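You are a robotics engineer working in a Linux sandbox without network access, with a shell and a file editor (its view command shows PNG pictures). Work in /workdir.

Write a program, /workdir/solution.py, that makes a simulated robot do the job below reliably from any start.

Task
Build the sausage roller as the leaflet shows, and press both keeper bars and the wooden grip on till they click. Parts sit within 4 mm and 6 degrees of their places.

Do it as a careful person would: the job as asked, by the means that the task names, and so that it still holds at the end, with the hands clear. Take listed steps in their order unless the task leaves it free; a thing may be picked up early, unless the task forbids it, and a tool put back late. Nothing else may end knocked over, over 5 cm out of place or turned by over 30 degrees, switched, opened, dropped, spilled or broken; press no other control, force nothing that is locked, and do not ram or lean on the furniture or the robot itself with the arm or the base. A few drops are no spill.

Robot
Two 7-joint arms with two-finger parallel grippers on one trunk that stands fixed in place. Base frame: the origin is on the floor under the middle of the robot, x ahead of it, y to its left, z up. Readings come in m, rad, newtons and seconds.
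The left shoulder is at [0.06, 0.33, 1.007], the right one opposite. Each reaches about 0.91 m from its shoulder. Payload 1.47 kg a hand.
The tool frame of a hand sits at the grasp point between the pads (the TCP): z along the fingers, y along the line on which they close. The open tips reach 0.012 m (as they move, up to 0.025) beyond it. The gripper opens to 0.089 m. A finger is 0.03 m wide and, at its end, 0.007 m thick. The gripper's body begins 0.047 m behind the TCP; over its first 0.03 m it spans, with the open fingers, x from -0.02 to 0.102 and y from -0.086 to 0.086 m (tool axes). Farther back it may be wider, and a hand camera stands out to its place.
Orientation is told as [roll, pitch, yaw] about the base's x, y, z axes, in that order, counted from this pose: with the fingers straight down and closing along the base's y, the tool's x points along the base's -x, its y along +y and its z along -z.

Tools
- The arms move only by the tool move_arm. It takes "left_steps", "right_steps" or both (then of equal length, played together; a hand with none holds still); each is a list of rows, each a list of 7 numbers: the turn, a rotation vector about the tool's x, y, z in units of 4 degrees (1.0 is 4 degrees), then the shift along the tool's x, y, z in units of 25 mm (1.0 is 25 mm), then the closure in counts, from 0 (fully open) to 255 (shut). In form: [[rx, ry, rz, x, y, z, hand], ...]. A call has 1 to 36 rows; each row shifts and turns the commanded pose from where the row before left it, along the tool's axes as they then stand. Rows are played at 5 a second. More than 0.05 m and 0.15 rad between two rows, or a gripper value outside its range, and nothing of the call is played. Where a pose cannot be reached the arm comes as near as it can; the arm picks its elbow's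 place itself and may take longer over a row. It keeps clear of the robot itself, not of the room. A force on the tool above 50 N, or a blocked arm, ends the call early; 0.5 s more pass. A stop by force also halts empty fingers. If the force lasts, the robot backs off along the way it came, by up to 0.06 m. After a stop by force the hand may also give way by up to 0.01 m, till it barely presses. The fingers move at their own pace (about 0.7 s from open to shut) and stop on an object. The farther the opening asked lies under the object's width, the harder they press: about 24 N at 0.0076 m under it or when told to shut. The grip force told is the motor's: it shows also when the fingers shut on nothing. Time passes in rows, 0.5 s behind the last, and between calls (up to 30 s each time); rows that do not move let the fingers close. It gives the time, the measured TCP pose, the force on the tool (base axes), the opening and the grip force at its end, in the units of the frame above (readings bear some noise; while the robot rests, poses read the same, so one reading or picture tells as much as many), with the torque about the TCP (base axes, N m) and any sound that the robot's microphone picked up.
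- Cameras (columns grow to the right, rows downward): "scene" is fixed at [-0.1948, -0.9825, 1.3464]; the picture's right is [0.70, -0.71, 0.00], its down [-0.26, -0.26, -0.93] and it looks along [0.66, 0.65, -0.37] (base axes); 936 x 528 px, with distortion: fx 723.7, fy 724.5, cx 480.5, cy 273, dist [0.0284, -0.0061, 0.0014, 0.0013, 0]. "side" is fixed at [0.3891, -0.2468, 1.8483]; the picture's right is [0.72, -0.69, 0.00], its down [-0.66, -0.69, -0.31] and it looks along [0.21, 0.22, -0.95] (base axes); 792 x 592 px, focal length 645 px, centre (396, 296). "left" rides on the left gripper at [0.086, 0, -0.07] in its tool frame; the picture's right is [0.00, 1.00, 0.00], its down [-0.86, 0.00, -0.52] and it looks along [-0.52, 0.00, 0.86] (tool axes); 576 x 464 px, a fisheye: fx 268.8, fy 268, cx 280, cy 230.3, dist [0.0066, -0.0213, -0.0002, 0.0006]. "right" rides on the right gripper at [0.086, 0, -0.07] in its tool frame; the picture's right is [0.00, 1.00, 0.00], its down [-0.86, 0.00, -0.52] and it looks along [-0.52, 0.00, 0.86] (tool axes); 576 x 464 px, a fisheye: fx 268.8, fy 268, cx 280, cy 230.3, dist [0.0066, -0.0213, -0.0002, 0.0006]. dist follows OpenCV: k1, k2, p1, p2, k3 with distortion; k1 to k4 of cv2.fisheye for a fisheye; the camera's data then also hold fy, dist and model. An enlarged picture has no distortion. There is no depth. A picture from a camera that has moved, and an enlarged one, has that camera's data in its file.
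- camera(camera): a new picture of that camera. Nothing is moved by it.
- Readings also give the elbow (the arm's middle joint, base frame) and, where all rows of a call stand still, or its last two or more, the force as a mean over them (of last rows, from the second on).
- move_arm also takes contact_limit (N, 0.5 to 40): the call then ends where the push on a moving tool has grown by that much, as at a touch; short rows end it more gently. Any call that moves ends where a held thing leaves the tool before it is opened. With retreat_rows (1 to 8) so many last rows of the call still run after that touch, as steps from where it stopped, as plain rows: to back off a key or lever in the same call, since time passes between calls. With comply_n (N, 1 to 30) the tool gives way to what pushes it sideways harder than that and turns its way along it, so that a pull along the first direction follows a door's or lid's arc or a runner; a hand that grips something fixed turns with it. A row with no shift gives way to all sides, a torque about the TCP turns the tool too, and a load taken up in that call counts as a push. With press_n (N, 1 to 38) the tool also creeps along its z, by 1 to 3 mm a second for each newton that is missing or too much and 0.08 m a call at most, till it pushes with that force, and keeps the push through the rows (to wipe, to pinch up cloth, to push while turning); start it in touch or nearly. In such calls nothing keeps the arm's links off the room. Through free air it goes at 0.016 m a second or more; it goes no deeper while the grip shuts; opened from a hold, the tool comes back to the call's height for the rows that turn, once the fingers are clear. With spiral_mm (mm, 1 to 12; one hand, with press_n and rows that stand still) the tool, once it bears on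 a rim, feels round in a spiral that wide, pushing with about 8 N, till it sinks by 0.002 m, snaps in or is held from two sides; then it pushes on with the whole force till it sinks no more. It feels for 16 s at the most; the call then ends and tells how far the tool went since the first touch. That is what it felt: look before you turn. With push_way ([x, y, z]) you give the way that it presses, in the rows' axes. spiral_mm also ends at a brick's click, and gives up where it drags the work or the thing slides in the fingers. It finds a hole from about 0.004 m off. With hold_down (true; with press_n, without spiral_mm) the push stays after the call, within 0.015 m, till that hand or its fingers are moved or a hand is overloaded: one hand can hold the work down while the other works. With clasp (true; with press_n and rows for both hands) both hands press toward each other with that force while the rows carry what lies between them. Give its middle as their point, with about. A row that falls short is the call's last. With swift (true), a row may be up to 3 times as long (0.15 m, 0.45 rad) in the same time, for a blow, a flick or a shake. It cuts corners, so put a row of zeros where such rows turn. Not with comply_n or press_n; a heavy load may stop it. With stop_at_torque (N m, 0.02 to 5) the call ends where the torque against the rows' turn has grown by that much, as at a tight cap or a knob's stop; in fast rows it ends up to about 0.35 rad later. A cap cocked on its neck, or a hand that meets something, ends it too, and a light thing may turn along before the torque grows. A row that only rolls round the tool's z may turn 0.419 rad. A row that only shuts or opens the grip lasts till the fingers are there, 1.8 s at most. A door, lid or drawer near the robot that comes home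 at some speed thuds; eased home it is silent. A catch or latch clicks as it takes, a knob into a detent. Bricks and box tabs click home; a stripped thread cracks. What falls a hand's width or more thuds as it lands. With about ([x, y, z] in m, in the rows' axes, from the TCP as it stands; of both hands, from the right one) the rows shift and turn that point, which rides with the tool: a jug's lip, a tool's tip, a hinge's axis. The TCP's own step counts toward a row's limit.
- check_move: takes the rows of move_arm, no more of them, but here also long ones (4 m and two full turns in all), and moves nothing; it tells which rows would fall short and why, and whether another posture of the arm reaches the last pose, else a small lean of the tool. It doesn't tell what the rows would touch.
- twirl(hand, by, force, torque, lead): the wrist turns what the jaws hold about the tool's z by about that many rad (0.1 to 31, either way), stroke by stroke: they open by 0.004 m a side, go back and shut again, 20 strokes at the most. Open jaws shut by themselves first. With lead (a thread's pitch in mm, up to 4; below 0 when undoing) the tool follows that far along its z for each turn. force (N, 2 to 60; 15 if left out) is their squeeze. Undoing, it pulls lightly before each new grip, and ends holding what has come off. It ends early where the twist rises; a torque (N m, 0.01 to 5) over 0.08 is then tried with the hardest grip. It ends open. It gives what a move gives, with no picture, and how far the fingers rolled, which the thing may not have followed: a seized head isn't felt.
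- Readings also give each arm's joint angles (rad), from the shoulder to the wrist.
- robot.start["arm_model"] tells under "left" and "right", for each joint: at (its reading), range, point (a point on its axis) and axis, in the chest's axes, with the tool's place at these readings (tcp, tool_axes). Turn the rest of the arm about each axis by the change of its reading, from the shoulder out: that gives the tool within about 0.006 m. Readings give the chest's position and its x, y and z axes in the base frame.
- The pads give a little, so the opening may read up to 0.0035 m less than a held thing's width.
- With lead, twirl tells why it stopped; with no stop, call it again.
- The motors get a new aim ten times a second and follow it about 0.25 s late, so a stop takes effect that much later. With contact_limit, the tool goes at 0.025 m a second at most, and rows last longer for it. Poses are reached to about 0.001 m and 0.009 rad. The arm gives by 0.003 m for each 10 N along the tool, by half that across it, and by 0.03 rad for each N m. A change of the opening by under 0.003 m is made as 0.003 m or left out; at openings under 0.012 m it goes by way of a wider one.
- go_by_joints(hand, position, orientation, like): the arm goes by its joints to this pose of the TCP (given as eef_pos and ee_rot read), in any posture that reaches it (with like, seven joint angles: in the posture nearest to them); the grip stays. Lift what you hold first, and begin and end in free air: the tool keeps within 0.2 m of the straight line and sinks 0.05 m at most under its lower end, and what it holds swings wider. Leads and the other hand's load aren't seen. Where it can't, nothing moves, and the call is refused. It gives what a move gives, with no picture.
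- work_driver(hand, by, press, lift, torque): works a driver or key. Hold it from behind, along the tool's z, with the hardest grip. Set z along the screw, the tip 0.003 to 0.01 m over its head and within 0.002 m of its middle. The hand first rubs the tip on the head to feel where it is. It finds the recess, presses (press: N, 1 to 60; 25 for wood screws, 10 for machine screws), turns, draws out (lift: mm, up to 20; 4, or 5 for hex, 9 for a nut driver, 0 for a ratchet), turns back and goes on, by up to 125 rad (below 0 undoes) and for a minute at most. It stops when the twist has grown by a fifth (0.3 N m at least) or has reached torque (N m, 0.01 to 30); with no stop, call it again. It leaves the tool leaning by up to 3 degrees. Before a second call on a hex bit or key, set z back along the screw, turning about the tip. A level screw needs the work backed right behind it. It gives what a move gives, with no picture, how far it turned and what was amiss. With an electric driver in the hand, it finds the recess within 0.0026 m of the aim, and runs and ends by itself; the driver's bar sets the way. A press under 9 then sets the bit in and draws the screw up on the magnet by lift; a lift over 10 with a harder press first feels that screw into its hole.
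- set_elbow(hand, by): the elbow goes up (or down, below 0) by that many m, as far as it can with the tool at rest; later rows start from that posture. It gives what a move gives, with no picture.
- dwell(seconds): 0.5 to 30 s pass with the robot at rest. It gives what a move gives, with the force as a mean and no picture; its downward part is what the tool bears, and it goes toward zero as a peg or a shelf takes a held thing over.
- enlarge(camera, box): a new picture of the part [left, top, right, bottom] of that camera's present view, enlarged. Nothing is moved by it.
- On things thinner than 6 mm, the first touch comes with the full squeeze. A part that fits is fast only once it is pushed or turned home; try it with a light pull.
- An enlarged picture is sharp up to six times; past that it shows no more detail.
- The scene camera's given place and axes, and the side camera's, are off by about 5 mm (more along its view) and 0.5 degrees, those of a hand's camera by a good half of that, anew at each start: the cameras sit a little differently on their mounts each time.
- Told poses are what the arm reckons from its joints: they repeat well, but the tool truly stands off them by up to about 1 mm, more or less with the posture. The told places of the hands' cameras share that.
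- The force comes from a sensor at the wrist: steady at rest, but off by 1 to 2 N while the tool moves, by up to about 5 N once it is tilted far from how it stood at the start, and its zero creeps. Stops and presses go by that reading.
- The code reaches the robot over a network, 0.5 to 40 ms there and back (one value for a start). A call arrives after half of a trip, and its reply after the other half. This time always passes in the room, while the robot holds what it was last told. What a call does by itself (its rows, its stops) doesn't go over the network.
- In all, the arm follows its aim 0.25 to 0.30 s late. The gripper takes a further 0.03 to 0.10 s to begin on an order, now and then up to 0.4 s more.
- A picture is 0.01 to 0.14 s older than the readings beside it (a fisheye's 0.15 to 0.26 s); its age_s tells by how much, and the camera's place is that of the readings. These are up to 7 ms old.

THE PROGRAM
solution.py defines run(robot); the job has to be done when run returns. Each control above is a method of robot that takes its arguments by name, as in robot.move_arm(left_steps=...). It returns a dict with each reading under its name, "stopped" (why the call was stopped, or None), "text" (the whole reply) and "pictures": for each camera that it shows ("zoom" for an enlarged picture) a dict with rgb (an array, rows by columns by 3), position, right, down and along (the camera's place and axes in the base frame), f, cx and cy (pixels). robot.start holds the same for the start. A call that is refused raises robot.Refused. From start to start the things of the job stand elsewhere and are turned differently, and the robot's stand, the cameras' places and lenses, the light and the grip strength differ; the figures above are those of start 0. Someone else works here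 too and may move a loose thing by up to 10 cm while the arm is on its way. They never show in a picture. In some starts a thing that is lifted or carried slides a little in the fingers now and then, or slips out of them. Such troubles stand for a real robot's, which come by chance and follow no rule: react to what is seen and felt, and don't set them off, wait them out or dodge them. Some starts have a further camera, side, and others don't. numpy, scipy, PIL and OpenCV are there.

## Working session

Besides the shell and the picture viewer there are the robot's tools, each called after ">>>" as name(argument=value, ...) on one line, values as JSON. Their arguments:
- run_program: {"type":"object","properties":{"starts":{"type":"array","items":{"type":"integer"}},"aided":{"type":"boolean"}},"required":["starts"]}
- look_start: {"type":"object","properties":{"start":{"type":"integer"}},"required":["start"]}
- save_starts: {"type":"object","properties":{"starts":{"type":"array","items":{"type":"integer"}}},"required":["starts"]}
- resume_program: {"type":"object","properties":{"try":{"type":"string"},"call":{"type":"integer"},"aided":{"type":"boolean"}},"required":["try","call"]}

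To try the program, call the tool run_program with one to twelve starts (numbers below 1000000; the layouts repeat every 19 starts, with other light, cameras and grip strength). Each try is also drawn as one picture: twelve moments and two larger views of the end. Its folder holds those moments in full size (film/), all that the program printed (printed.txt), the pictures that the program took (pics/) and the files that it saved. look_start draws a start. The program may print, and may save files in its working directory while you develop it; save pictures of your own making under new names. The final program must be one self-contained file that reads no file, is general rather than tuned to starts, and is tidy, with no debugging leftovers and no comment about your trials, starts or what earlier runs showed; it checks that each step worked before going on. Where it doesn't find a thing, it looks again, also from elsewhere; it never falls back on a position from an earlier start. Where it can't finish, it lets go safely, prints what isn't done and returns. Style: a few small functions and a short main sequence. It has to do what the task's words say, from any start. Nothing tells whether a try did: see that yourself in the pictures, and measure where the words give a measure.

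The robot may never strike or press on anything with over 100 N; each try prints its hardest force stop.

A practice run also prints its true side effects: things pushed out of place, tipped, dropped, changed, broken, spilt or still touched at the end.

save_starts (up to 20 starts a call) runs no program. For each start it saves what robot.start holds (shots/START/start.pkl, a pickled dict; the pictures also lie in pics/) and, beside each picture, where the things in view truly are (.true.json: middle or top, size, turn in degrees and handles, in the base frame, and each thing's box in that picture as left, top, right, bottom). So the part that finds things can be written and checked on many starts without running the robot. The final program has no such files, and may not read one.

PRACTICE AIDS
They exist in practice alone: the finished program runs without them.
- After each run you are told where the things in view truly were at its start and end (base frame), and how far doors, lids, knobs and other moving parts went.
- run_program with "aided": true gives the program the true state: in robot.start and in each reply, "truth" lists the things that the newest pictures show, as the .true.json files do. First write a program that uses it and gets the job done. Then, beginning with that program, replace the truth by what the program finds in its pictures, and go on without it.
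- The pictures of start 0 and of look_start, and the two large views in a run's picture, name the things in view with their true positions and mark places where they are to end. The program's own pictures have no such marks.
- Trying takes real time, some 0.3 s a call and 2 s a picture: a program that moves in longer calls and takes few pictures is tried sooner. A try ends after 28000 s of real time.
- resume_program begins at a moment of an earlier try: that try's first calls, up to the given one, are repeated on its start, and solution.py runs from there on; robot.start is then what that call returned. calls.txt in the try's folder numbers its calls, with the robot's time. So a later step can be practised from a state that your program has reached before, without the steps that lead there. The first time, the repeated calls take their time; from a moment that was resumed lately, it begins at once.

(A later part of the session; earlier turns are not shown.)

```bash
cd /workdir && cat src/b_see.py src/c_arm.py
```

```text
# Seeing

def peaks_of(rows):
    return rows * (rows >= cv2.dilate(rows, np.ones((1, 3))))


class View:
    """A picture, its camera's pose and the things that may stand in the way."""

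    def __init__(self, picture, mount=np.eye(4), screens=()):
        self.data, self.screens = picture, list(screens)
        axes = np.array([picture["right"], picture["down"], picture["along"]]).T
        self.T = pose(1000 * np.array(picture["position"]), Rotation.from_matrix(axes).as_matrix()) @ mount
        self.image = cv2.GaussianBlur(picture["rgb"].astype(np.float32) + 20, (0, 0), 0.8)

    def pixels(self, points):
        x, y, z = np.moveaxis(carry(inv(self.T), points), -1, 0)
        lens = self.data
        if lens.get("model") == "fisheye":
            off = np.hypot(x, y) + 1e-9
            angle = np.arctan2(off, z)
            scale = angle * np.polyval([*lens["dist"][::-1], 1], np.minimum(angle, 1.3) ** 2) / off
        else:
            scale = 1 / np.maximum(z, 1e-3)
        return np.stack([lens["cx"] + lens["f"] * scale * x, lens["cy"] + lens.get("fy", lens["f"]) * scale * y], -1)

    def inside(self, uv):
        lens, (height, width) = self.data, self.image.shape[:2]
        ok = (uv.min(-1) > 3) & (uv[..., 0] < width - 4) & (uv[..., 1] < height - 4)
        if lens.get("model") == "fisheye":
            ok &= norm(uv - [lens["cx"], lens["cy"]], axis=-1) < 1.03 * lens["f"]
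        return ok

    def sample(self, uv):
        return cv2.remap(self.image, uv.astype(np.float32), None, cv2.INTER_LINEAR, borderMode=cv2.BORDER_REPLICATE)

    def edges(self, shape, T):
        """The shape's edge points in sight, their normals in the picture and their pixels per mm."""
        eye = self.T[:3, 3]
        points, ways = shape.outline(carry(inv(T), eye))
        points, ways = carry(T, points), ways @ T[:3, :3].T
        uv = self.pixels(points)
        along = self.pixels(points + ways) - uv
        scale = norm(self.pixels(points + self.T[:3, 0]) - uv, axis=1)
        ok = self.inside(uv) & (norm(along, axis=1) > 0.25 * scale)
        for screen, at in self.screens:
            ok[ok] = ~screen.hides(carry(inv(at), eye), carry(inv(at), points[ok]), 0.3)
        return points[ok], along[ok, ::-1] * [1, -1] / norm(along[ok], axis=1, keepdims=True), scale[ok]

    def flanks(self, points, normal, reach, count):
        """The colours just before and behind so many steps along each point's normal, reach pixels to either side."""
        across = self.pixels(points)[:, None] + np.linspace(-reach, reach, count).T[..., None] * normal[:, None]
        side = (normal[:, ::-1] * [1, -1])[:, None]
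        gap = np.maximum(2 * reach / count, 0.75)[:, None, None] * normal[:, None]
        return [sum(self.sample(across + k * side + j * gap) for k in (-2, 0, 2)) for j in SIGNS]

    def offsets(self, points, normal, reach):
        """For each point the way to the likeliest edge along its normal, and how clear that edge is."""
        before, behind = self.flanks(points, normal, reach, 25)
        contrast = norm((behind - before) / before.mean(1, keepdims=True), axis=2)
        peaks, steps, each = peaks_of(contrast), np.linspace(-1, 1, 25), np.arange(len(points))
        best = (peaks * np.exp(-2 * steps ** 2))[:, 1:-1].argmax(1) + 1
        low, top, high = (contrast[each, best + k] for k in (-1, 0, 1))
        way = steps[best] + np.clip((low - high) / np.minimum(low - 2 * top + high, -1e-6), -1, 1) / 24
        return way * reach, (np.minimum(peaks[each, best] / 0.08, 1) * (1 - way ** 2)) ** 2

    def leverage(self, T, points, normal):
        """How far the points move along their normals for each of the six numbers of a twist of T."""
        slopes = ((self.pixels(points + np.eye(3)[:, None]) - self.pixels(points)) * normal).sum(2).T @ T[:3, :3]
        return np.c_[slopes, np.radians(np.cross(carry(inv(T), points), slopes))]


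LYING = (3, 3, 0.3, 0.1, 0.1, 2.5)
FREE = (3, 3, 3, 2, 2, 2)
PERCHED = (3, 3, 4, 8, 4, 2)
GUESSES = np.random.default_rng(0).normal(size=(3000, 6))


def vote(views, shape, T, basis, spread):
    """Of many twists about the basis, the one that lays most of the shape's edges on edges of the pictures."""
    levers, evidence = [np.zeros((1, 6))], [np.zeros((1, 91), "f")]
    for view in views:
        points, normal, scale = view.edges(shape, T)
        if len(points):
            peaks = peaks_of(norm(np.log(np.divide(*view.flanks(points, normal, 15 * scale, 91))), axis=2))
            evidence.append(peaks / (peaks + 0.1))
            levers.append(3 * view.leverage(basis, points, normal) / scale[:, None] * spread)
    levers, evidence, best = np.vstack(levers), np.vstack(evidence), np.zeros((60, 6))
    for width, blur in ((1.3, 5), (0.3, 3), (0.1, 3)):
        guesses = np.repeat(best, len(GUESSES) // len(best), 0) + width * GUESSES
        widened = cv2.blur(cv2.dilate(evidence, np.ones((1, 3))), (blur, 1))
        votes = np.take_along_axis(widened, np.clip(45.5 + levers @ guesses.T, 0, 90).astype(int), 1).sum(0)
        best = guesses[np.argsort(0.5 * (guesses ** 2).sum(1) - votes)[:len(best)]]
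    return best[0] * spread


def fit(views, kind, T, spread=LYING, axes=np.eye(3), reach=2.5, mount_spread=None):
    """Lay a thing's edges on the pictures' edges, straying from T by about spread along and about the axes.

    Gives the thing, scored by the share of its edges that were found. With mount_spread the camera is taken
    to stray on its mount too, and the views are corrected for that.
    """
    shape, basis, cameras = SHAPES[kind], pose(T[:3, 3], axes), [view.T for view in views]
    sigma = np.r_[spread[:3], np.multiply(spread[3:], 3 if kind == "grip" else 1), mount_spread or 6 * [1e-4]]
    x, trust = np.zeros(12), sigma ** -2
    for share in () if mount_spread else (1, 0.6, 0.3):
        at = basis @ twist(x[:6])
        x[:6] += vote(views, shape, at @ inv(basis) @ T, at, share * sigma[:6])
    for within in np.geomspace(reach, 0.7, 6):
        at = basis @ twist(x[:6])
        normal_matrix, pull, found = np.diag(trust), -trust * x, [np.zeros(5)]
        for view in views:
            points, normal, scale = view.edges(shape, at @ inv(basis) @ T)
            if len(points):
                offset, clear = view.offsets(points, normal, np.maximum(within * scale, 2))
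                rows = np.c_[view.leverage(at, points, normal), -view.leverage(view.T, points, normal)]
                weight = clear / ((0.4 * scale) ** 2 + 1)
                normal_matrix += weight * rows.T @ rows
                pull += weight * offset @ rows
                found.append(clear)
        x += np.linalg.solve(normal_matrix, pull)
        for view, camera in zip(views, cameras):
            view.T = camera @ twist(x[6:])
    return Thing(kind, basis @ twist(x[:6]) @ inv(basis) @ T, spread, np.concatenate(found).mean())


# The ways a thing may rest: its kind, its pose over the support, and the heights at which its outline shows.
RESTS = [
    ("frame", pose(), (2, 6)),
    ("rail tray", pose(), (12, 16)),
    ("roller tray", pose(), (12, 16)),
    ("rail", pose(20 * Z), (38, 42)),
    ("rail", pose(2 * Z, turn(90 * X)), (2, 5)),
    ("rail", pose(14 * Z, turn(50 * X)), (0, 30)),
    ("bar", pose(7 * Z), (12, 16)),
    ("roller", pose(11 * Z), (2, 20)),
    ("grip", pose(13.3 * Z, turn(-3 * Y)), (4, 22)),
    ("grip", pose(33 * Z, UPRIGHT), (48, 66)),
]
CELL = 1.5


def marks_of(kind, rest):
    """What tells a part beside its outline: paints, each with spots that show it (1) or that do not (-1)."""
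    half = 7 + 23 * abs(rest[0, 0])
    return {"roller": [(1, spots(range(-66, 67, 12), [0]), "gleam"), (-1, spots(both(100), both(0, 4)), "gleam"),
                       (1, spots(both(76), both(1.5)), "dark"), (-1, spots(both(76), both(15)), "dark")],
            "bar": [(1, spots(range(-110, 111, 20), both(3)), "black")],
            "grip": [(1, spots(np.linspace(-half, half, 7), both(7)), "red"),
                     (-1, spots(both(half + 12), both(0, 19)), "red")]}.get(kind, [])


def paints(image):
    """How much each cell of a top view shows each paint, and an edge in each of 16 directions; in per cent."""
    white = np.median(image[image[..., 2] >= np.percentile(image[..., 2], 75)], axis=0)
    red, green, blue = np.moveaxis(image - white, 2, 0)
    bright = image[..., 2] - cv2.medianBlur(np.uint8(40 * image[..., 2]), 25) / 40
    dark = cv2.medianBlur(np.uint8(40 * image[..., 0]), 71) / 40 - image[..., 0]
    maps = {"gleam": cv2.dilate(bright, np.ones((5, 5))) / 0.3, "dark": dark / 0.5,
            "black": np.minimum(dark / 0.4, (0.22 + blue - green) / 0.12),
            "red": np.minimum(red - green - 0.14, red - 2 * green + blue - 0.02) / 0.08}
    maps = {name: np.clip(paint, 0, 1) for name, paint in maps.items()}
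    slope = cv2.Sobel(image, -1, 0, 1) + 1j * cv2.Sobel(image, -1, 1, 0)
    grain = -(slope ** 2).sum(2) / ((abs(slope) ** 2).sum(2) + 0.06)
    maps |= {k: (grain * np.exp(-2j * np.pi * k / 16)).real for k in range(16)}
    return {name: np.int16(100 * paint) for name, paint in maps.items()}


def search(view, kind, rest, heights, floor):
    """The likeliest poses of a thing that rests so on a floor, in the stretch of table under a view, with scores."""
    points, ways = SHAPES[kind].outline(carry(inv(rest), [0.1, 0.1, 900]))
    points, ways = carry(rest, points), ways @ rest[:3, :3].T
    shown = (points[:, 2] > heights[0]) & (points[:, 2] < heights[1]) & (abs(ways[:, 2]) < 0.7)
    groups = [(1, points[shown, :2], np.arctan2(ways[shown, 1], ways[shown, 0])), *marks_of(kind, rest)]
    full = 100 * sum(weight > 0 for weight, _, _ in groups)
    rim, size = int(max(norm(group, axis=1).max() for _, group, _ in groups) / CELL) + 2, 308
    steps = CELL * (np.arange(size + 2 * rim) - size // 2 - rim)
    ground = np.stack(np.meshgrid(710 + steps, view.T[1, 3] + steps, floor + np.mean(heights), indexing="ij"), -1)
    uv = view.pixels(ground[:, :, 0])
    maps = {name: paint * view.inside(uv) for name, paint in paints(np.log(view.sample(uv))).items()}
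    best, yaws = np.zeros((size, size), "f"), np.zeros((size, size))
    for yaw in np.arange(0, 360 if kind in ("frame", "rail", "grip") else 180, 90 / rim):
        score = np.zeros_like(best)
        for weight, group, paint in groups:
            cells = np.rint(rim + np.array(group) @ turn(yaw * Z)[:2, :2].T / CELL).astype(int)
            names = [paint] * len(cells) if isinstance(paint, str) else np.rint(16 * (paint / np.pi + yaw / 180)) % 16
            total = sum(maps[name][i:i + size, j:j + size] for name, (i, j) in zip(names, cells))
            score += np.float32(weight / len(cells) / full) * total
        yaws[score > best] = yaw
        best = np.maximum(best, score)
    found = []
    while len(found) < 10:
        i, j = np.unravel_index(best.argmax(), best.shape)
        found.append((best[i, j], pose([*ground[i + rim, j + rim, 0, :2], floor], turn(yaws[i, j] * Z)) @ rest))
        cv2.ellipse(best, (j, i), (rim // 2, 8), 90 - yaws[i, j], 0, 360, 0, -1)
    return found


STARTS = np.array([6 * [0], 6 * [1], [1, -1, -1, 1, -1, -1], [-1, 1, -1, -1, 1, -1], [-1, -1, 1, -1, -1, 1]])


def refit(views, kind, T, spread):
    """The best of several fits from starts round about T; a rail or grip may also lie the other way round."""
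    basis = pose(T[:3, 3], heading(T))
    yaws = (0, 180) if kind == "grip" or kind == "rail" and T[2, 2] < 0.95 else (0,)
    starts = [basis @ twist(step * spread) @ spun(yaw * Z) @ inv(basis) @ T for step, yaw in product(STARTS, yaws)]
    return max((fit(views, kind, start, spread, heading(T)) for start in starts), key=lambda thing: thing.score)


def locate(views, part):
    """A loose part as these views show it, whether it lies flat or on something, and a bar with its holes."""
    seen = refit(views, part.kind, part.T, part.doubt)
    perched = refit(views, part.kind, seen.T, PERCHED)
    if perched.score > seen.score + 0.06 * (part.doubt == LYING):
        seen = perched
    if part.kind == "bar":
        facing = max((seen.T @ spun(roll * X) for roll in range(0, 360, 90)),
                     key=lambda T: T[:3, 2] @ (views[0].T - T)[:3, 3])
        seen.T = facing @ spun(90 * X * (fit(views, "holes", facing, 6 * [0.1], reach=1).score < 0.25))
    return seen


# The arms

DOWN = np.diag([-1.0, 1.0, -1.0])
CAMERA = pose([86, 0, -70], np.array([[0, 1, 0], [-0.8559, 0, -0.5171], [-0.5171, 0, 0.8559]]).T)
LONGEST = 643
READY = np.radians([0, 0, 0, 130, 0, 30, 0]).tolist()


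class Trouble(Exception):
    """A step did not work."""


class NewPlan(Trouble):
    """A closer look has shown that a step has to be planned again."""


def pointing(roll, pitch, yaw):
    """The tool's axes for an orientation as the robot tells it."""
    return Rotation.from_euler("xyz", [roll, pitch, yaw], degrees=True).as_matrix() @ DOWN


def angles_of(T):
    return Rotation.from_matrix(T[:3, :3] @ DOWN).as_euler("xyz", degrees=True)


def camera_over(spot, height, yaw, pitch=25):
    """The tool pose that puts the hand's camera at this height over a spot of the table."""
    axes = pointing(0, pitch, yaw)
    return pose([*spot, TABLE + height] - axes @ CAMERA[:3, 3], axes)


class Arm:
    def __init__(self, robot, side):
        self.robot, self.side = robot, side
        model = robot.start["arm_model"][side]
        self.shoulder = 1000 * (np.array(robot.start["chest position"]) + model["point"][0])
        self.outward, self.twist_sign = np.sign(self.shoulder[1]), np.sign(model["axis"][6][2])
        self.home = camera_over([620, 350 * self.outward], 340, 180)
        self.closure, self.mount, self.calibrated, self.clicked = 0, np.eye(4), False, False
        self.kind = self.held = self.origin = None
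        self.note(robot.start)
        self.aim = self.T

    def note(self, reply):
        def read(name):
            return np.array(reply[f"{self.side}_{name}"])
        self.T = pose(1000 * read("eef_pos"), pointing(*np.degrees(read("ee_rot"))))
        self.width, self.force = 1000 * read("grip_width"), read("force")
        self.joints = np.degrees(read("joint angles"))

    def stretch(self, T):
        """How far from the shoulder the wrist has to stand for this tool pose."""
        way = self.shoulder - T[..., :3, 3] + 247 * T[..., :3, 2]
        along = (way * T[..., :3, 2]).sum(-1)
        return np.hypot(along, np.sqrt((way ** 2).sum(-1) - along ** 2) - 76)

    def drawn_in(self, T):
        while self.stretch(T) > LONGEST + 4:
            T = pose(0.002 * (self.shoulder - T[:3, 3]) * [1, 1, 0]) @ T
        return T

    def twist_for(self, T):
        """The last joint's angle for this tool pose; 0 has the camera on the far side."""
        return wrap(bearing(T[..., :3, 0].T) - bearing((T[..., :3, 3] - self.shoulder).T))

    def effort(self, T):
        """How awkward these tool poses are; infinite where the arm does not reach."""
        stretch, twist_angle, fingers = self.stretch(T), self.twist_for(T), T[..., :3, 2]
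        out = (T[..., :3, 3] - self.shoulder)[..., :2]
        outward = (fingers[..., :2] * out).sum(-1) / norm(out, axis=-1)
        ok = (stretch < LONGEST) & (abs(twist_angle) < 150) & (fingers[..., 2] < -0.5) & (outward > -0.3)
        cost = np.maximum(stretch - 620, 0) / 20 + (twist_angle / 110) ** 2 + 6 * abs(T[..., 2, 1])
        return np.where(ok, cost + 5 * np.maximum(-T[..., 2, 0], 0), np.inf)

    def play(self, poses, rest=0, **options):
        """Run through the poses, then rest for some rows. Gives the reason if the arm stopped early."""
        poses = [self.aim, *poses]
        steps = [untwist(inv(a) @ b) for a, b in zip(poses, poses[1:])] + rest * [np.zeros(6)]
        rows = [[*(step[3:] / 4).tolist(), *(step[:3] / 25).tolist(), self.closure] for step in steps]
        for first in range(0, len(rows), 36):
            reply = self.robot.move_arm(**{f"{self.side}_steps": rows[first:first + 36]}, **options)
            self.note(reply)
            self.clicked |= any(word in str(reply.get("heard")) for word in ("snap", "click"))
            if reply["stopped"]:
                break
        self.aim = self.T if reply["stopped"] else poses[-1] @ twist(untwist(inv(poses[-1]) @ self.T) / 2)
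        return reply["stopped"]

    def move(self, *targets, step=35, **options):
        """Go through the targets in straight lines, drawn in where the arm is too short."""
        poses, here, twist_angle = [], self.aim, self.twist_sign * self.joints[6]
        for target in targets:
            a, b = angles_of(here), angles_of(target)
            swing = bearing(target[:3, 3] - self.shoulder) - bearing(here[:3, 3] - self.shoulder)
            about = self.twist_for(target) - twist_angle + swing
            change = np.r_[b[:2] - a[:2], about + wrap(b[2] - a[2] - about)]
            way = target[:3, 3] - here[:3, 3]
            count = int(max(norm(way) / step, abs(change).sum() / 7.5)) + 1
            for k in np.arange(1, count + 1) / count:
                T = pose(here[:3, 3] + k * way, pointing(*(a + k * change)))
                poses.append(self.drawn_in(T) if k < 1 else T)
            here, twist_angle = target, self.twist_for(target)
        return self.play(poses, **options)

    def go(self, *targets, **options):
        """A move that has to arrive."""
        stopped = self.move(*targets, **options)
        if not stopped and norm((self.T - targets[-1])[:3, 3]) > 3:
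            self.play([], rest=2)
            self.aim = self.T
            stopped = self.move(targets[-1], step=10, rest=3)
        if stopped or norm((self.T - targets[-1])[:3, 3]) > 5:
            raise Trouble(f"the {self.side} arm did not arrive ({stopped})")

    def settle(self, target, points, within=0.7):
        """Go to a pose and trim it till these points of the held thing stand plumb with their places."""
        for attempt in range(6):
            self.go(target, step=10, rest=2)
            if norm((carry(self.T, points) - carry(target, points))[:, :2], axis=1).max() < within + 0.1 * attempt:
                break

    def travel(self, target, height, **options):
        """Go to a pose by way of at least this height over the table."""
        level = max(TABLE + height, min(self.aim[2, 3], target[2, 3]))
        corners = [self.drawn_in(raised(T, level - T[2, 3])) for T in (self.aim, target) if T[2, 3] < level - 1]
        self.go(*corners, target, **options)

    def park(self):
        """Go home with open fingers, and unwind the shoulder there."""
        def away():
            return norm(untwist(inv(self.home) @ self.T)) > 5
        if away():
            self.go(self.drawn_in(raised(self.aim, max(TABLE + 150 - self.aim[2, 3], 0))))
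            self.open_to(89.9)
            with suppress(Trouble):
                self.go(self.home, rest=3)
        if away() or abs(self.joints[2]) > 40:
            self.note(self.robot.go_by_joints(hand=self.side, position=(self.home[:3, 3] / 1000).tolist(),
                                              orientation=np.radians(angles_of(self.home)).tolist(), like=READY))
            self.aim = self.T
            self.go(self.home, rest=3)

    def open_to(self, width):
        self.closure = float(np.clip((89.9 - width) / 0.352, 0, 255))

    def holds(self):
        return self.width > 89.9 - 0.352 * self.closure + 1.5

    def grip(self, width):
        self.open_to(width)
        return self.play([], rest=2)

    def look(self, screens=(), around=None, size=None):
        """A picture of the hand's camera: whole, or enlarged to size mm round a point."""
        if around is None:
            picture = self.robot.camera(camera=self.side)["pictures"][self.side]
        else:
            lens = View(self.robot.start["pictures"][self.side])
            lens.T = self.T @ CAMERA @ self.mount
            half = lens.data["f"] * np.arctan(size / 2 / norm(around - lens.T[:3, 3]))
            limit = np.array(lens.image.shape[1::-1])
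            middle = np.clip(lens.pixels(around), half, limit - half)
            box = np.clip([middle - half, middle + half], 0, limit).ravel().tolist()
            picture = self.robot.enlarge(camera=self.side, box=box)["pictures"]["zoom"]
        own = hand_shape(self.width, camera=False), self.T
        return View(picture, self.mount, [own, *((thing.shape, thing.T) for thing in screens)])
```

```bash
cd /workdir && cat src/d_plan.py src/e_find.py
```

```text
# Choosing grasps

@cache
def hand_points(width):
    """Points that fill the gripper and its camera."""
    points = []
    for centre, half, _ in hand_shape(width).solids:
        gap = 4 if half.min() < 8 else 9
        points += product(*(np.linspace(c - h, c + h, int(2 * h / gap) + 2) for c, h in zip(centre, half)))
    return np.array(points)


def clearance(T, width, things):
    """How near the hand, so placed and opened, comes to the table or one of the things."""
    points = carry(T, hand_points(width))
    low = points[points[:, 2] < TABLE + 110]
    distances = [thing.distance(points if thing.kind == "hand" else low)
                 for thing in things if norm((thing.T - T)[:3, 3]) < 330]
    return min([points[:, 2].min() - TABLE, *distances])


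# The holds on each thing: a cost, the side from which the hand comes, the width between the pads, and where
# along the thing, how deep and at what lean the pads may take it; the first of each is liked best.
# The depth is that of the pads' foremost corner past the thing's middle.
HOLDS = {
    "rail": [(0, pose(), 4, (0, *both(15, 30, 45, 60, 75)), (10, 6), (20, 10, 0, 30, 40)),
             *((0, spun(90 * k * X), 40, (0, *both(20, 40, 55, 70, 85)), (0.8,), (0, 10, 20)) for k in SIGNS)],
    "bar": [(0, spun(roll * X), 14, (0, *both(20, 40, 60, 80)), (3.5, 1), (15, 0, 25, 35)) for roll in (0, 90)],
    "roller": [(0, pose(), 22, (0, *both(20, 40)), (7, 5, 3, 1.5), (0, 10, 20, 30)),
               (20, pose(), 22, (0,), (0, -1.5, -3), (0,))],
    "grip": [(0, pose(), 24, (-17, -22), (9, 6, 3), (0, 15, 30)),
             (0, spun(90 * Y), 28.5, (0,), (-9,), (0, 10, 20, 30)),
             (5, spun(90 * Z), 66, (0, *both(6)), (7,), (0, 15))],
    "frame": [(0, pose([130, 0, 16], turn(yaw * Z)), 9.8, (0,), (8,), (0, 15, 30)) for yaw in (0, 45, 90, 135)],
}


@cache
def grasps(kind):
    """The ways to hold a thing: a cost, the tool's pose in the thing's axes and the width between the pads."""
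    ways = []
    for base, side, width, alongs, depths, leans in HOLDS[kind]:
        for along, depth, lean, end in product(alongs, depths, leans, (0, 180)):
            T = pose([0, 0, 16 * np.sin(np.radians(lean)) - depth], pointing(0, lean, 180)) @ pose(-tip_of(width) * Z)
            cost = abs((along - alongs[0]) / 22) ** 1.6 + (depths[0] - depth) ** 2 / 5 + abs(lean - leans[0]) / 15
            ways.append((base + cost, side @ pose(along * X) @ spun(end * Z) @ T, width))
    return sorted(ways, key=lambda way: way[0])


@cache
def likenesses(kind):
    """The turns of a thing that make no difference."""
    rolls = range(0, 360, {"roller": 5, "grip": 5, "bar": 180}.get(kind, 360))
    yaws = [0] if kind in ("grip", "frame") else [0, 180]
    return np.array([spun(yaw * Z) @ spun(roll * X) for yaw, roll in product(yaws, rolls)])


def stance(poses, efforts, width, things, gaps, limit):
    """The cheapest of these tool poses at a part that has room: its cost, the pose and the opening."""
    best = limit, None, None
    for index in np.argsort(efforts)[:12]:
        T = poses[index]
        if efforts[index] >= best[0]:
            break
        if (shut := clearance(T, width, things)) > 1:
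            for gap in gaps:
                room = min(gap, shut, clearance(T, width + 2 * gap, things))
                cost = efforts[index] + max(4 - room, 0) ** 2 / 2
                if room > 1 and cost < best[0] and clearance(T @ pose(-15 * Z), width + 2 * gap, things) > 1:
                    best = cost, T, width + 2 * gap
                if room == min(gap, shut):
                    break
    return best


Transfer = namedtuple("Transfer", "cost arm goal take opening give release width waiting")


def plan_transfer(arms, part, goal, things, holding=(), waiting=(), limit=20, ways=None):
    """The cheapest way to bring a part to a goal in one grasp, clear of a hand that holds it or waits for it."""
    best = None
    for (cost, grasp, width), arm in product(ways or grasps(part.kind), arms):
        if cost >= limit:
            break
        takes, gives = (T @ likenesses(part.kind) @ grasp for T in (part.T, goal))
        taking, giving = arm.effort(takes), arm.effort(gives)
        take = stance(takes, taking, width, [*things, *holding], (8, 5, 2.5), limit - cost - giving.min())
        if take[1] is not None:
            give = stance(gives, giving, width, [*things, *waiting], (4, 2.5), limit - cost - take[0])
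            if give[1] is not None:
                best = Transfer(cost + take[0] + give[0], arm, goal, *take[1:], *give[1:], width, waiting)
                limit = best.cost - 0.3
    return best


def meetings(part, taker):
    """Poses in the air at which a hand may take a part over: tipped toward that hand, or lengthwise to it."""
    tipped = turn(-45 * taker.outward * X) @ (UPRIGHT if part.kind == "grip" else np.eye(3))
    for x, share, axes in product((640, 580), (1, 0), (turn(90 * Z), tipped)):
        yield pose([x, share * np.clip(part.T[1, 3], -200, 200), TABLE + 110], axes)


def plan_hand_over(giver, taker, part, goal, things):
    """The giver's transfer in a cheap pair of transfers by way of a meeting."""
    best, limit = None, 35
    for meeting in meetings(part, taker):
        alone = limit > 10 and plan_transfer([giver], part, meeting, things)
        for way in grasps(part.kind) if alone else ():
            second = plan_transfer([taker], Thing(part.kind, meeting), goal, things, ways=[way],
                                   limit=min(limit - alone.cost, 20))
            if second:
                waiting = [Thing("hand", second.take, shape=hand_shape(second.width + 20, margin=6))]
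                if first := plan_transfer([giver], part, meeting, things, waiting=waiting, limit=limit - second.cost):
                    best, limit = first, first.cost + second.cost - 1
    return best


def plan_route(arms, part, goal, things):
    """The first transfer on a part's way: straight to the goal, or to where the other hand takes it over."""
    plan = plan_transfer(arms, part, goal, things)
    for giver, taker in (arms, arms[::-1]):
        if not plan and plan_transfer([giver], part, part.T, things):
            plan = plan_hand_over(giver, taker, part, goal, things)
    return plan


# Finding things

PARTS = ("rail", "roller", "bar", "grip")
# The scores from which a thing is worth a closer look, and from which it is surely there.
LIKELY = {"frame": 0.35, "rail tray": 0.6, "roller tray": 0.6, "rail": 0.38, "bar": 0.5, "roller": 0.45, "grip": 0.5}
SURE = {"rail": 0.68, "bar": 0.68, "roller": 0.56, "grip": 0.6}
LIFTS = (10, 20, 30, 40, 50)


class Bench:
    """What is known of the things on the table."""

    def __init__(self, robot):
        self.arms = [Arm(robot, "left"), Arm(robot, "right")]
        self.frame, self.trays, self.loose = None, [], []
        self.filled, self.unheard, self.snags, self.mirages = [], [], [], []

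    def seated(self, seat):
        return Thing(SEATS[seat][0], self.frame.T @ SEATS[seat][1])

    def built(self):
        return [self.frame, *map(self.seated, self.filled)]

    def things(self, but=None):
        return [thing for thing in self.built() + self.trays + self.loose + self.snags if thing is not but]

    def hands(self, but):
        return [Thing("hand", arm.T, shape=hand_shape(arm.width)) for arm in self.arms if arm is not but]

    def missing(self, *kinds):
        return [seat for seat, (kind, _) in enumerate(SEATS) if kind in kinds and seat not in self.filled]

    def sure(self, *kinds):
        return [part for part in self.loose if part.kind in kinds and part.score > SURE[part.kind]]

    def lacks(self, kind):
        return len(self.sure(kind)) < len(self.missing(kind))

    def support(self, spot):
        """The height of the table or tray floor at a spot."""
        return TABLE + 4 * any(tray.distance(np.array([[spot[0], spot[1], TABLE + 2]])) < 0 for tray in self.trays)

    def add(self, part):
        """Note a part that was seen; of those that exclude each other, or are too many, the surest stay."""
        for seat in self.missing("rail", "roller"):
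            if part.kind == SEATS[seat][0] and part.score > SURE[part.kind] and apart(part, self.seated(seat)) < 4:
                return self.filled.append(seat)
        part.score -= 0.04 * (part.doubt == PERCHED) + 0.08 * sum(apart(part, mirage) < 12 for mirage in self.mirages)
        parts, self.loose = sorted([*self.loose, part], key=lambda part: SURE[part.kind] - part.score), []
        for part in parts:
            room = sum(other.kind == part.kind for other in self.loose) < len(self.missing(part.kind))
            if room and not overlaps(part, self.built() + self.loose):
                self.loose.append(part)


def apart(a, b, view=None):
    """How far the ends of two parts of a kind lie from each other, in space or in a view's pixels."""
    p, q = (view.pixels(part.ends()) if view else part.ends() for part in (a, b))
    return min(norm(p - q[::k], axis=1).max() for k in SIGNS) if a.kind == b.kind else np.inf


def overlaps(part, things, gap=-2.5):
    margin = max(BODY[part.kind][1] + gap, 1)
    return any(thing.distance(part.core(), margin) < margin for thing in things)


def rests_on(part, things):
    """Whether both halves of a part lie low or on one of the things, and neither in the table."""
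    reach, core = BODY[part.kind][2] + 4, part.core()
    borne = [half[:, 2].min() < TABLE + 22 + reach or any(thing.distance(half, reach) < reach for thing in things)
             for half in (core[:26], core[-26:])]
    return (all(borne) or part.kind == "grip") and core[:, 2].min() > TABLE + BODY[part.kind][1] - 5


def detect(bench, view, kind, lifts=(0,)):
    """What looks like a thing of this kind on the table under a view, or so high above it; the surest first."""
    found, eye = [], view.T[:3, 3]
    for (_, rest, heights), lift in product([rest for rest in RESTS if rest[0] == kind], lifts):
        for score, T in search(view, kind, rest, heights, TABLE + 2 + lift):
            if score > LIKELY[kind]:
                rise = 0 if lift else (bench.support(T[:, 3]) if kind in PARTS else TABLE) - TABLE - 2
                T = pose(rise * (eye - T[:3, 3]) / (eye - T[:3, 3])[2]) @ T
                found.append(fit([view], kind, T, PERCHED if lift else LYING, heading(T)))
                found[-1].score = (found[-1].score + score) / 2
    return sorted((thing for thing in found if thing.score > LIKELY[kind]), key=lambda thing: -thing.score)


def scan(bench, arm, T, lifts=(0,)):
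    """Look over the table from a tool pose for the parts that are lacking, at each through a closer picture."""
    arm.travel(T, 150, rest=3)
    view = arm.look(bench.built())
    for kind in filter(bench.lacks, PARTS):
        tried = []
        for part in detect(bench, view, kind, lifts):
            known = bench.built() + bench.sure(*PARTS)
            if bench.lacks(kind) and len(tried) < 4 + len(bench.missing(kind)) and not overlaps(part, known, -6):
                if all(apart(part, other, view) > 9 for other in known + tried):
                    tried.append(part)
                    part = locate([arm.look(known, part.T[:3, 3], 2.2 * HALF_LENGTH[kind] + 40)], part)
                    if part.score > SURE[kind] - 0.15 and rests_on(part, bench.things()):
                        bench.add(part)


def over_middle(arm):
    return camera_over([600, 20 * arm.outward], 320, 180 - 30 * arm.outward)


def level(T):
    return pose([*T[:2, 3], TABLE], heading(T))


def find_frame(bench, arm):
    """Look for the frame from over the middle of the table, then from each side."""
    for shift in (0, 150, -120):
        arm.travel(pose(shift * arm.outward * Y) @ over_middle(arm), 150, rest=3)
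        view = arm.look()
        frames = []
        for frame in detect(bench, view, "frame")[:3] + [bench.frame] * bool(bench.frame):
            screened = View(view.data, arm.mount, view.screens + [(SHAPES[SEATS[seat][0]], frame.T @ SEATS[seat][1])
                                                                  for seat in bench.filled])
            frames.append(refit([screened], "frame", level(frame.T), LYING if arm.calibrated else FREE))
        frame = max(frames, key=lambda frame: frame.score, default=None)
        if frame and frame.score > 0.55:
            bench.frame = Thing("frame", level(frame.T), LYING)
            return view
    raise Trouble("the frame was not found")


def calibrate(bench, arm):
    """Find how the hand's camera sits on its mount, from four different views of the frame."""
    views = [arm.look(), find_frame(bench, arm)]
    for yaw in (-120, 60):
        spot = bench.frame.T[:2, 3] + [-50, 40 * arm.outward]
        arm.go(pose([min(spot[0], 630), spot[1], TABLE + 190], pointing(0, 0, 180 + yaw * arm.outward)), rest=3)
        views.append(arm.look())
    arm.park()
    told = views[0].T
    for reach in (14, 14, 8, 4):
        frame = fit(views, "frame", bench.frame.T, (9, 9, 0.01, 0.01, 0.01, 3), reach=reach,
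                    mount_spread=(3, 3, 4, 0.3, 0.3, 0.3))
        bench.frame.T = frame.T
    if frame.score < 0.6:
        raise Trouble(f"the {arm.side} camera could not be calibrated")
    arm.mount, arm.calibrated = inv(told) @ views[0].T, True


def find_trays(bench):
    """One tray stands on each side; which is which shows by their sizes."""
    views = [arm.look() for arm in bench.arms]
    sides = [[tray for kind in ("rail tray", "roller tray") for tray in detect(bench, view, kind)] for view in views]
    pairs = [pair for pair in product(*sides) if pair[0].kind != pair[1].kind]
    bench.trays = list(max(pairs, key=lambda pair: pair[0].score + pair[1].score, default=bench.trays))


def survey(bench):
    """Find the frame, the trays and the loose parts afresh. Both hands begin and end at home."""
    left, right = bench.arms
    for arm in bench.arms:
        if not arm.calibrated:
            calibrate(bench, arm)
    find_trays(bench)
    view = find_frame(bench, left)
    if len(bench.missing("bar")) == 2:
        bench.filled = [seat for seat in bench.filled if SEATS[seat][0] == "rail"
                        or fit([view], "roller", bench.seated(seat).T, 6 * [0.5]).score > 0.52]
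    bench.loose = []
    first = [(left, left.home), (right, right.home), (left, over_middle(left))]
    others = [(right, pose([60, -80, 0]) @ over_middle(right)), (left, pose([60, 130, 0]) @ over_middle(left)),
              *((arm, pose([40, 180 * arm.outward, 0]) @ arm.home) for arm in bench.arms)]
    for (arm, T), lifts in [*product(first, [(0,)]), *product(first[::-1], [LIFTS]), *product(others, [(0, *LIFTS)])]:
        if any(map(bench.lacks, PARTS)):
            bench.arms[arm is left].park()
            scan(bench, arm, arm.drawn_in(T), lifts)
    for arm in bench.arms:
        arm.park()
```

```bash
cd /workdir && cat src/f_job.py
```

```text
# Handling

ENTRY = {"rail": 40, "roller": 12, "bar": 10, "grip": 24}
HELD = (3, 0.5, 3, 1, 3, 1)
SEEN_AGAIN = (3, 3, 0.5, 0.1, 0.1, 1)


def close_views(arm, kind, T, screens):
    """Pictures of a part at the hand: a whole one, and enlarged ones of its ends."""
    spots, size = ([T[:3, 3]], 100) if kind == "grip" else (carry(T, 0.88 * ends(kind)), 80)
    return [arm.look(screens), *(arm.look(screens, spot, size) for spot in spots)]


def ease(arm, *targets, limit=6):
    """Move slowly till something is touched. Gives how far above the last target the hand is."""
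    arm.move(*targets, step=2.5, contact_limit=limit, rest=1)
    return (arm.T - targets[-1])[2, 3]


def pick(bench, part, plan):
    """Grasp a part after a close look at it. Gives the plan as it then stands."""
    arm = plan.arm
    for other in bench.arms:
        if not other.kind and (other is not arm or abs(arm.joints[0]) > 100 or abs(arm.joints[2]) > 75):
            other.park()
    for _ in range(3):
        arm.open_to(plan.opening)
        arm.travel(plan.take @ pose(-45 * Z), 120, rest=3)
        seen = locate(close_views(arm, part.kind, part.T, bench.things(part) + bench.hands(arm)), part)
        if seen.score < SURE.get(part.kind, 0.6) - 0.1:
            bench.mirages.append(part)
            raise Trouble(f"a {part.kind} is not where it was seen")
        part.T, part.doubt, before = seen.T, seen.doubt, plan.take
        plan = plan_transfer([arm], part, plan.goal, bench.things(part), bench.hands(arm), plan.waiting, plan.cost + 12)
        if plan is None:
            raise (Trouble if any(arm.kind for arm in bench.arms) else NewPlan)(f"a {part.kind} cannot be grasped")
        if norm(untwist(inv(before) @ plan.take)) < 20:
            break
    arm.open_to(plan.opening)
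    arm.settle(plan.take @ pose(-30 * Z), [25 * Z], 0.8)
    shallow = carry(plan.take, hand_points(plan.opening))[:, 2].min() < bench.support(part.T[:, 3]) + 3
    if ease(arm, raised(plan.take, -3 * shallow), limit=5) > 2.5 + 3 * shallow:
        bench.snags.append(Thing("snag", arm.T @ pose(tip_of(arm.width) * Z), shape=box_shape(3, arm.width / 2 + 7, 1)))
        raise Trouble(f"something is in the way of a {part.kind}")
    arm.grip(max(plan.width - 9, 0))
    if not arm.holds() or arm.width > plan.width + 4:
        raise Trouble(f"the grasp missed a {part.kind}")
    bench.loose = [other for other in bench.loose if other is not part]
    arm.kind, arm.held, arm.origin = part.kind, inv(arm.T) @ part.T, [part.T] * (part.doubt == LYING)
    return plan


def carry_to(bench, arm, target):
    """Lift the held part, and carry it so high that it clears everything even if it tips a little."""
    tips = carry(arm.held, ends(arm.kind))
    hang = max((tips @ -T[2, :3]).max() for T in (arm.aim, target)) + 0.15 * norm(tips, axis=1).max()
    top = max([TABLE + 54, *(part.ends()[:, 2].max() for part in bench.loose)])
    if arm.move(raised(arm.aim, 25), step=8, contact_limit=8):
        let_go(arm, arm.width + 8)
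        raise Trouble("a part does not come up")
    arm.travel(target, top - TABLE + 10 + hang + BODY[arm.kind][2], rest=3)


def let_go(arm, opening):
    arm.grip(opening)
    arm.kind = None
    arm.go(arm.aim @ pose(-45 * Z), step=10, rest=3)


def hand_over(bench, first, goal):
    """Bring the held part to the meeting place, where the other hand takes it. Gives that hand's plan."""
    giver = first.arm
    taker = bench.arms[giver is bench.arms[0]]
    carry_to(bench, giver, first.give)
    part = Thing(giver.kind, giver.T @ giver.held, FREE)
    with suppress(Trouble):
        part.T = find_held(giver, close_views(giver, part.kind, part.T, [])).T
    plan = plan_transfer([taker], part, goal, bench.things(), bench.hands(taker), limit=30)
    if plan is None:
        raise Trouble(f"a {part.kind} cannot be handed over")
    plan = pick(bench, part, plan)
    let_go(giver, giver.width + 12)
    giver.park()
    return plan


def set_down(bench, arm):
    """Lay the held part back where it lay, or else on the free spot that suits the hand best."""
    kind, things, best = arm.kind, bench.things(), (40, None, None)
    rests = [rest for name, rest, _ in RESTS if name == kind and abs(rest[:3, :3]).max(0).min() > 0.9]
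    places = [pose([x, y, bench.support([x, y])], turn(yaw * Z)) @ rest for x, y, yaw, rest in
              product((640, 600, 680, 720), np.arange(150, 500, 25) * arm.outward, range(0, 180, 45), rests)]
    for number, place in enumerate(arm.origin + places):
        tools = place @ likenesses(kind) @ inv(arm.held)
        efforts = arm.effort(tools) + 10 * (number >= len(arm.origin))
        if efforts.min() < best[0] and not overlaps(Thing(kind, place), bench.built() + bench.loose, 8):
            if (option := stance(tools, efforts, arm.width, things, (8, 4, 2.5), best[0]))[1] is not None:
                best = option
    if best[1] is None:
        raise Trouble(f"there is no place for a {kind}")
    carry_to(bench, arm, raised(best[1], 30))
    ease(arm, raised(best[1], -3), limit=4)
    let_go(arm, best[2])


def slide(bench, thing, way):
    """Pinch a thing and slide it some way. Gives the arm that did it."""
    plan = plan_transfer(bench.arms, thing, thing.T, bench.things(thing), limit=45)
    if plan is None:
        raise Trouble(f"a {thing.kind} is out of reach")
    arm = pick(bench, thing, plan).arm
    arm.kind = None
    arm.move(pose(way + Z) @ arm.aim, step=2.5, contact_limit=20, rest=2)
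    let_go(arm, arm.width + 5)
    return arm


def shift(bench, part, goal):
    """Move a part that cannot be brought to its goal from where it lies: lay it elsewhere, or else slide it."""
    others = bench.things(part)
    if plan := plan_transfer(bench.arms, part, part.T, others):
        arm = pick(bench, part, plan).arm
        arm.origin = []
        set_down(bench, arm)
    else:
        best = 40, -30 * X
        for distance, yaw in product((20, 40, 60), range(0, 360, 45)):
            way = distance * turn(yaw * Z) @ -X
            if not any(overlaps(Thing(part.kind, pose(k * way) @ part.T), others, -1.5) for k in (0.5, 1)):
                spot = Thing(part.kind, pose(way) @ part.T)
                if plan := plan_transfer(bench.arms, spot, spot.T, others, limit=best[0] - distance / 20):
                    best = plan.cost + distance / 20, way
        arm = slide(bench, part, best[1])
    arm.park()
    survey(bench)


# Assembling

def find_held(arm, views):
    """Where the held part is; it may have slid or turned in the fingers."""
    kind, best = arm.kind, Thing(arm.kind, arm.T @ arm.held, score=0)
    for sink, slid, tilt in product((0, 8), (0, *both(10)), (0, *both(8, 16))):
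        start = arm.T @ pose([slid, 0, sink + 15], turn(tilt * Y)) @ pose(-15 * Z) @ arm.held
        part = fit(views, kind, fit(views, kind, start, HELD, arm.T[:3, :3]).T, HELD, arm.T[:3, :3])
        best = max(best, part, key=lambda thing: thing.score)
        if best.score > 0.68:
            break
    if best.score < 0.5:
        raise Trouble(f"the held {kind} is not seen")
    arm.held = inv(arm.T) @ best.T
    return best


def astray(bench, views, part, place):
    """How far the part's ends are off a place in the frame's axes, with the frame seen anew: across, and up."""
    for view in views:
        view.screens += [(thing.shape, thing.T) for thing in [part, *bench.built()[1:]]]
    frame = fit(views, "frame", level(bench.frame.T), SEEN_AGAIN)
    if frame.score < 0.55:
        raise Trouble("the frame is not where it was seen")
    bench.frame.T = frame.T
    off = part.ends() - carry(frame.T @ place, ends(part.kind))
    return norm(off[:, :2], axis=1).max(), off[:, 2].max()


def align(bench, arm, kind, place):
    """Bring the held part to a place in the frame's axes, by sight."""
    for attempt in range(4):
        views = close_views(arm, kind, arm.T @ arm.held, [])
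        miss, _ = astray(bench, views, find_held(arm, views), place)
        if miss > 0.6 or not attempt:
            arm.settle(bench.frame.T @ place @ inv(arm.held), carry(arm.held, ends(kind)))
        if attempt and miss < 1.5:
            break


def is_seated(bench, arm, kind, seat):
    """Whether the hand's camera shows a part in the seat."""
    views = close_views(arm, kind, bench.frame.T @ seat, [])
    part = fit(views, kind, bench.frame.T @ seat, (2, 2, 2, 1, 1, 1))
    across, up = astray(bench, views, part, seat)
    return part.score > 0.5 and across < 3.5 and up < 7


def slanted(end, back, height, angle):
    """A rail's pose against its seat, with the foot of one end drawn back and raised, and the other end higher."""
    foot = np.array([109.5 * end, 0, -20])
    return pose(foot + [-back * end, 0, height], turn(angle * end * Y)) @ pose(-foot)


def enter_rail(bench, arm, seat, overshoot):
    """One end goes into its slot first and up against the post; then the other end has room."""
    end = np.sign(arm.held[0, 0])
    align(bench, arm, "rail", seat @ slanted(end, 3, 46, 3))
    start = arm.aim @ arm.held @ inv(slanted(end, 3, 46, 3))
    stages = [(3, 35, 3), (-overshoot, 35, 3), (-overshoot, 35, 1.5), (-overshoot, 35, 0), (0.4, 30, 0), (0.4, 1, 0)]
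    return ease(arm, *(start @ slanted(end, *stage) @ inv(arm.held) for stage in stages))


def insert(bench, arm, kind, seat):
    """Lower the held part into its seat; where it catches, lift it and try a little to one side."""
    sideways = heading(arm.aim)[:, 0] @ bench.frame.T[:3, :3]
    for attempt, offset in enumerate((0, 1.3, -1.3, 0, 2.6, -2.6)):
        if kind == "rail":
            short = enter_rail(bench, arm, seat, 0.2 + 0.25 * attempt)
        else:
            align(bench, arm, kind, pose(offset * sideways + (ENTRY[kind] + 5) * Z) @ seat)
            short = ease(arm, raised(arm.aim, -ENTRY[kind] - 4.5))
        if short < (8 if kind == "grip" else 4) and is_seated(bench, arm, kind, seat):
            return
        arm.go(raised(arm.aim, ENTRY[kind] + 10 - short), step=5, rest=3)
    raise Trouble(f"a {kind} does not go into its seat")


def press_home(arm, part):
    """Press straight down on a part's middle with the shut fingers till there is a click, unless it stands too high."""
    top = raised(part.T, 7 if part.kind == "bar" else 33)[:3, 3]
    touch = pose(top, arm.aim[:3, :3]) @ pose([14 * np.sign(arm.aim[2, 0]), 0, -tip_of(0)])
    arm.grip(0)
    arm.settle(raised(touch, 22), [25 * Z], 1)
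    if ease(arm, touch, limit=3) > (5.5 if part.kind == "bar" else 10) and not arm.clicked:
        raise Trouble(f"a {part.kind} stands too high to be pressed")
    for force in (24, 30, 37):
        if not arm.clicked:
            arm.play([], rest=8, press_n=force, push_way=(-Z @ arm.T[:3, :3]).tolist())
    arm.move(raised(arm.aim, 45), step=6, rest=3)
    arm.aim = arm.T


def in_frame(bench, part):
    return (abs(carry(inv(bench.frame.T), part.core())[:, :2]) < [100, 130]).all(1).any()


def choose(bench, kind, goal):
    """A loose part for a goal and its first transfer. Gives None where something had to be moved first."""
    parts = sorted((part for part in bench.loose if part.kind == kind or in_frame(bench, part)),
                   key=lambda part: (part.score < SURE[part.kind], not in_frame(bench, part),
                                     -round(part.T[2, 3] / 15), part.T[0, 3]))
    if not parts:
        raise Trouble(f"no {kind} was found")
    if not plan_transfer(bench.arms, Thing(kind, goal), goal, bench.built(), limit=30):
        find_frame(bench, slide(bench, bench.frame, -30 * X))
        return None
    for part in parts[:1] if in_frame(bench, parts[0]) else parts:
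        if plan := part.kind == kind and plan_route(bench.arms, part, goal, bench.things(part)):
            return part, plan
    return shift(bench, parts[0], goal)


def install(bench, kind):
    """Put a part of this kind into the farthest seat that lacks one, or take a step toward that."""
    shoulder = bench.arms[kind == "roller"].shoulder
    index = max(bench.missing(kind), key=lambda seat: norm(bench.seated(seat).T[:3, 3] - shoulder))
    goal = bench.seated(index).T
    if not (choice := choose(bench, kind, goal)):
        return
    plan = pick(bench, *choice)
    if plan.goal is not goal:
        plan = hand_over(bench, plan, goal)
    arm, options = plan.arm, goal @ likenesses(kind)
    seat = inv(bench.frame.T) @ options[np.argmin(norm((options - plan.give @ arm.held)[:, :3, :3], axis=(1, 2)))]
    carry_to(bench, arm, raised(plan.give, ENTRY[kind] + 14))
    arm.clicked = False
    insert(bench, arm, kind, seat)
    let_go(arm, plan.release)
    if not is_seated(bench, arm, kind, seat):
        raise Trouble(f"a {kind} did not stay in its seat")
    if kind in ("bar", "grip"):
        press_home(arm, bench.seated(index))
        bench.unheard += [index] * (not arm.clicked)
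    bench.filled.append(index)


def withdraw(bench):
    """Set down whatever is held, and bring both hands home."""
    for arm in sorted(bench.arms, key=lambda arm: bool(arm.kind)):
        arm.play([], rest=1)
        if arm.kind and arm.holds():
            set_down(bench, arm)
        elif arm.T[2, 3] < TABLE + 150:
            let_go(arm, arm.width + 8)
        arm.kind = None
        arm.park()


def run(robot):
    bench, setbacks = Bench(robot), []
    while (tries := setbacks.count(len(bench.filled))) < 9:
        try:
            withdraw(bench)
            if tries >= 7 or not bench.missing(*PARTS):
                break
            survey(bench)
            for _ in range(15):
                if todo := bench.missing(*PARTS):
                    with suppress(NewPlan):
                        install(bench, SEATS[todo[0]][0])
        except (Trouble, robot.Refused) as trouble:
            print(f"Looking again: {trouble}")
        setbacks.append(len(bench.filled))
    todo = [f"fit a {SEATS[seat][0]}" for seat in bench.missing(*PARTS)]
    todo += [f"make a {SEATS[seat][0]} click" for seat in bench.unheard]
    print(f"Not done: {', '.join(todo)}." if todo else "The sausage roller is built.")
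```

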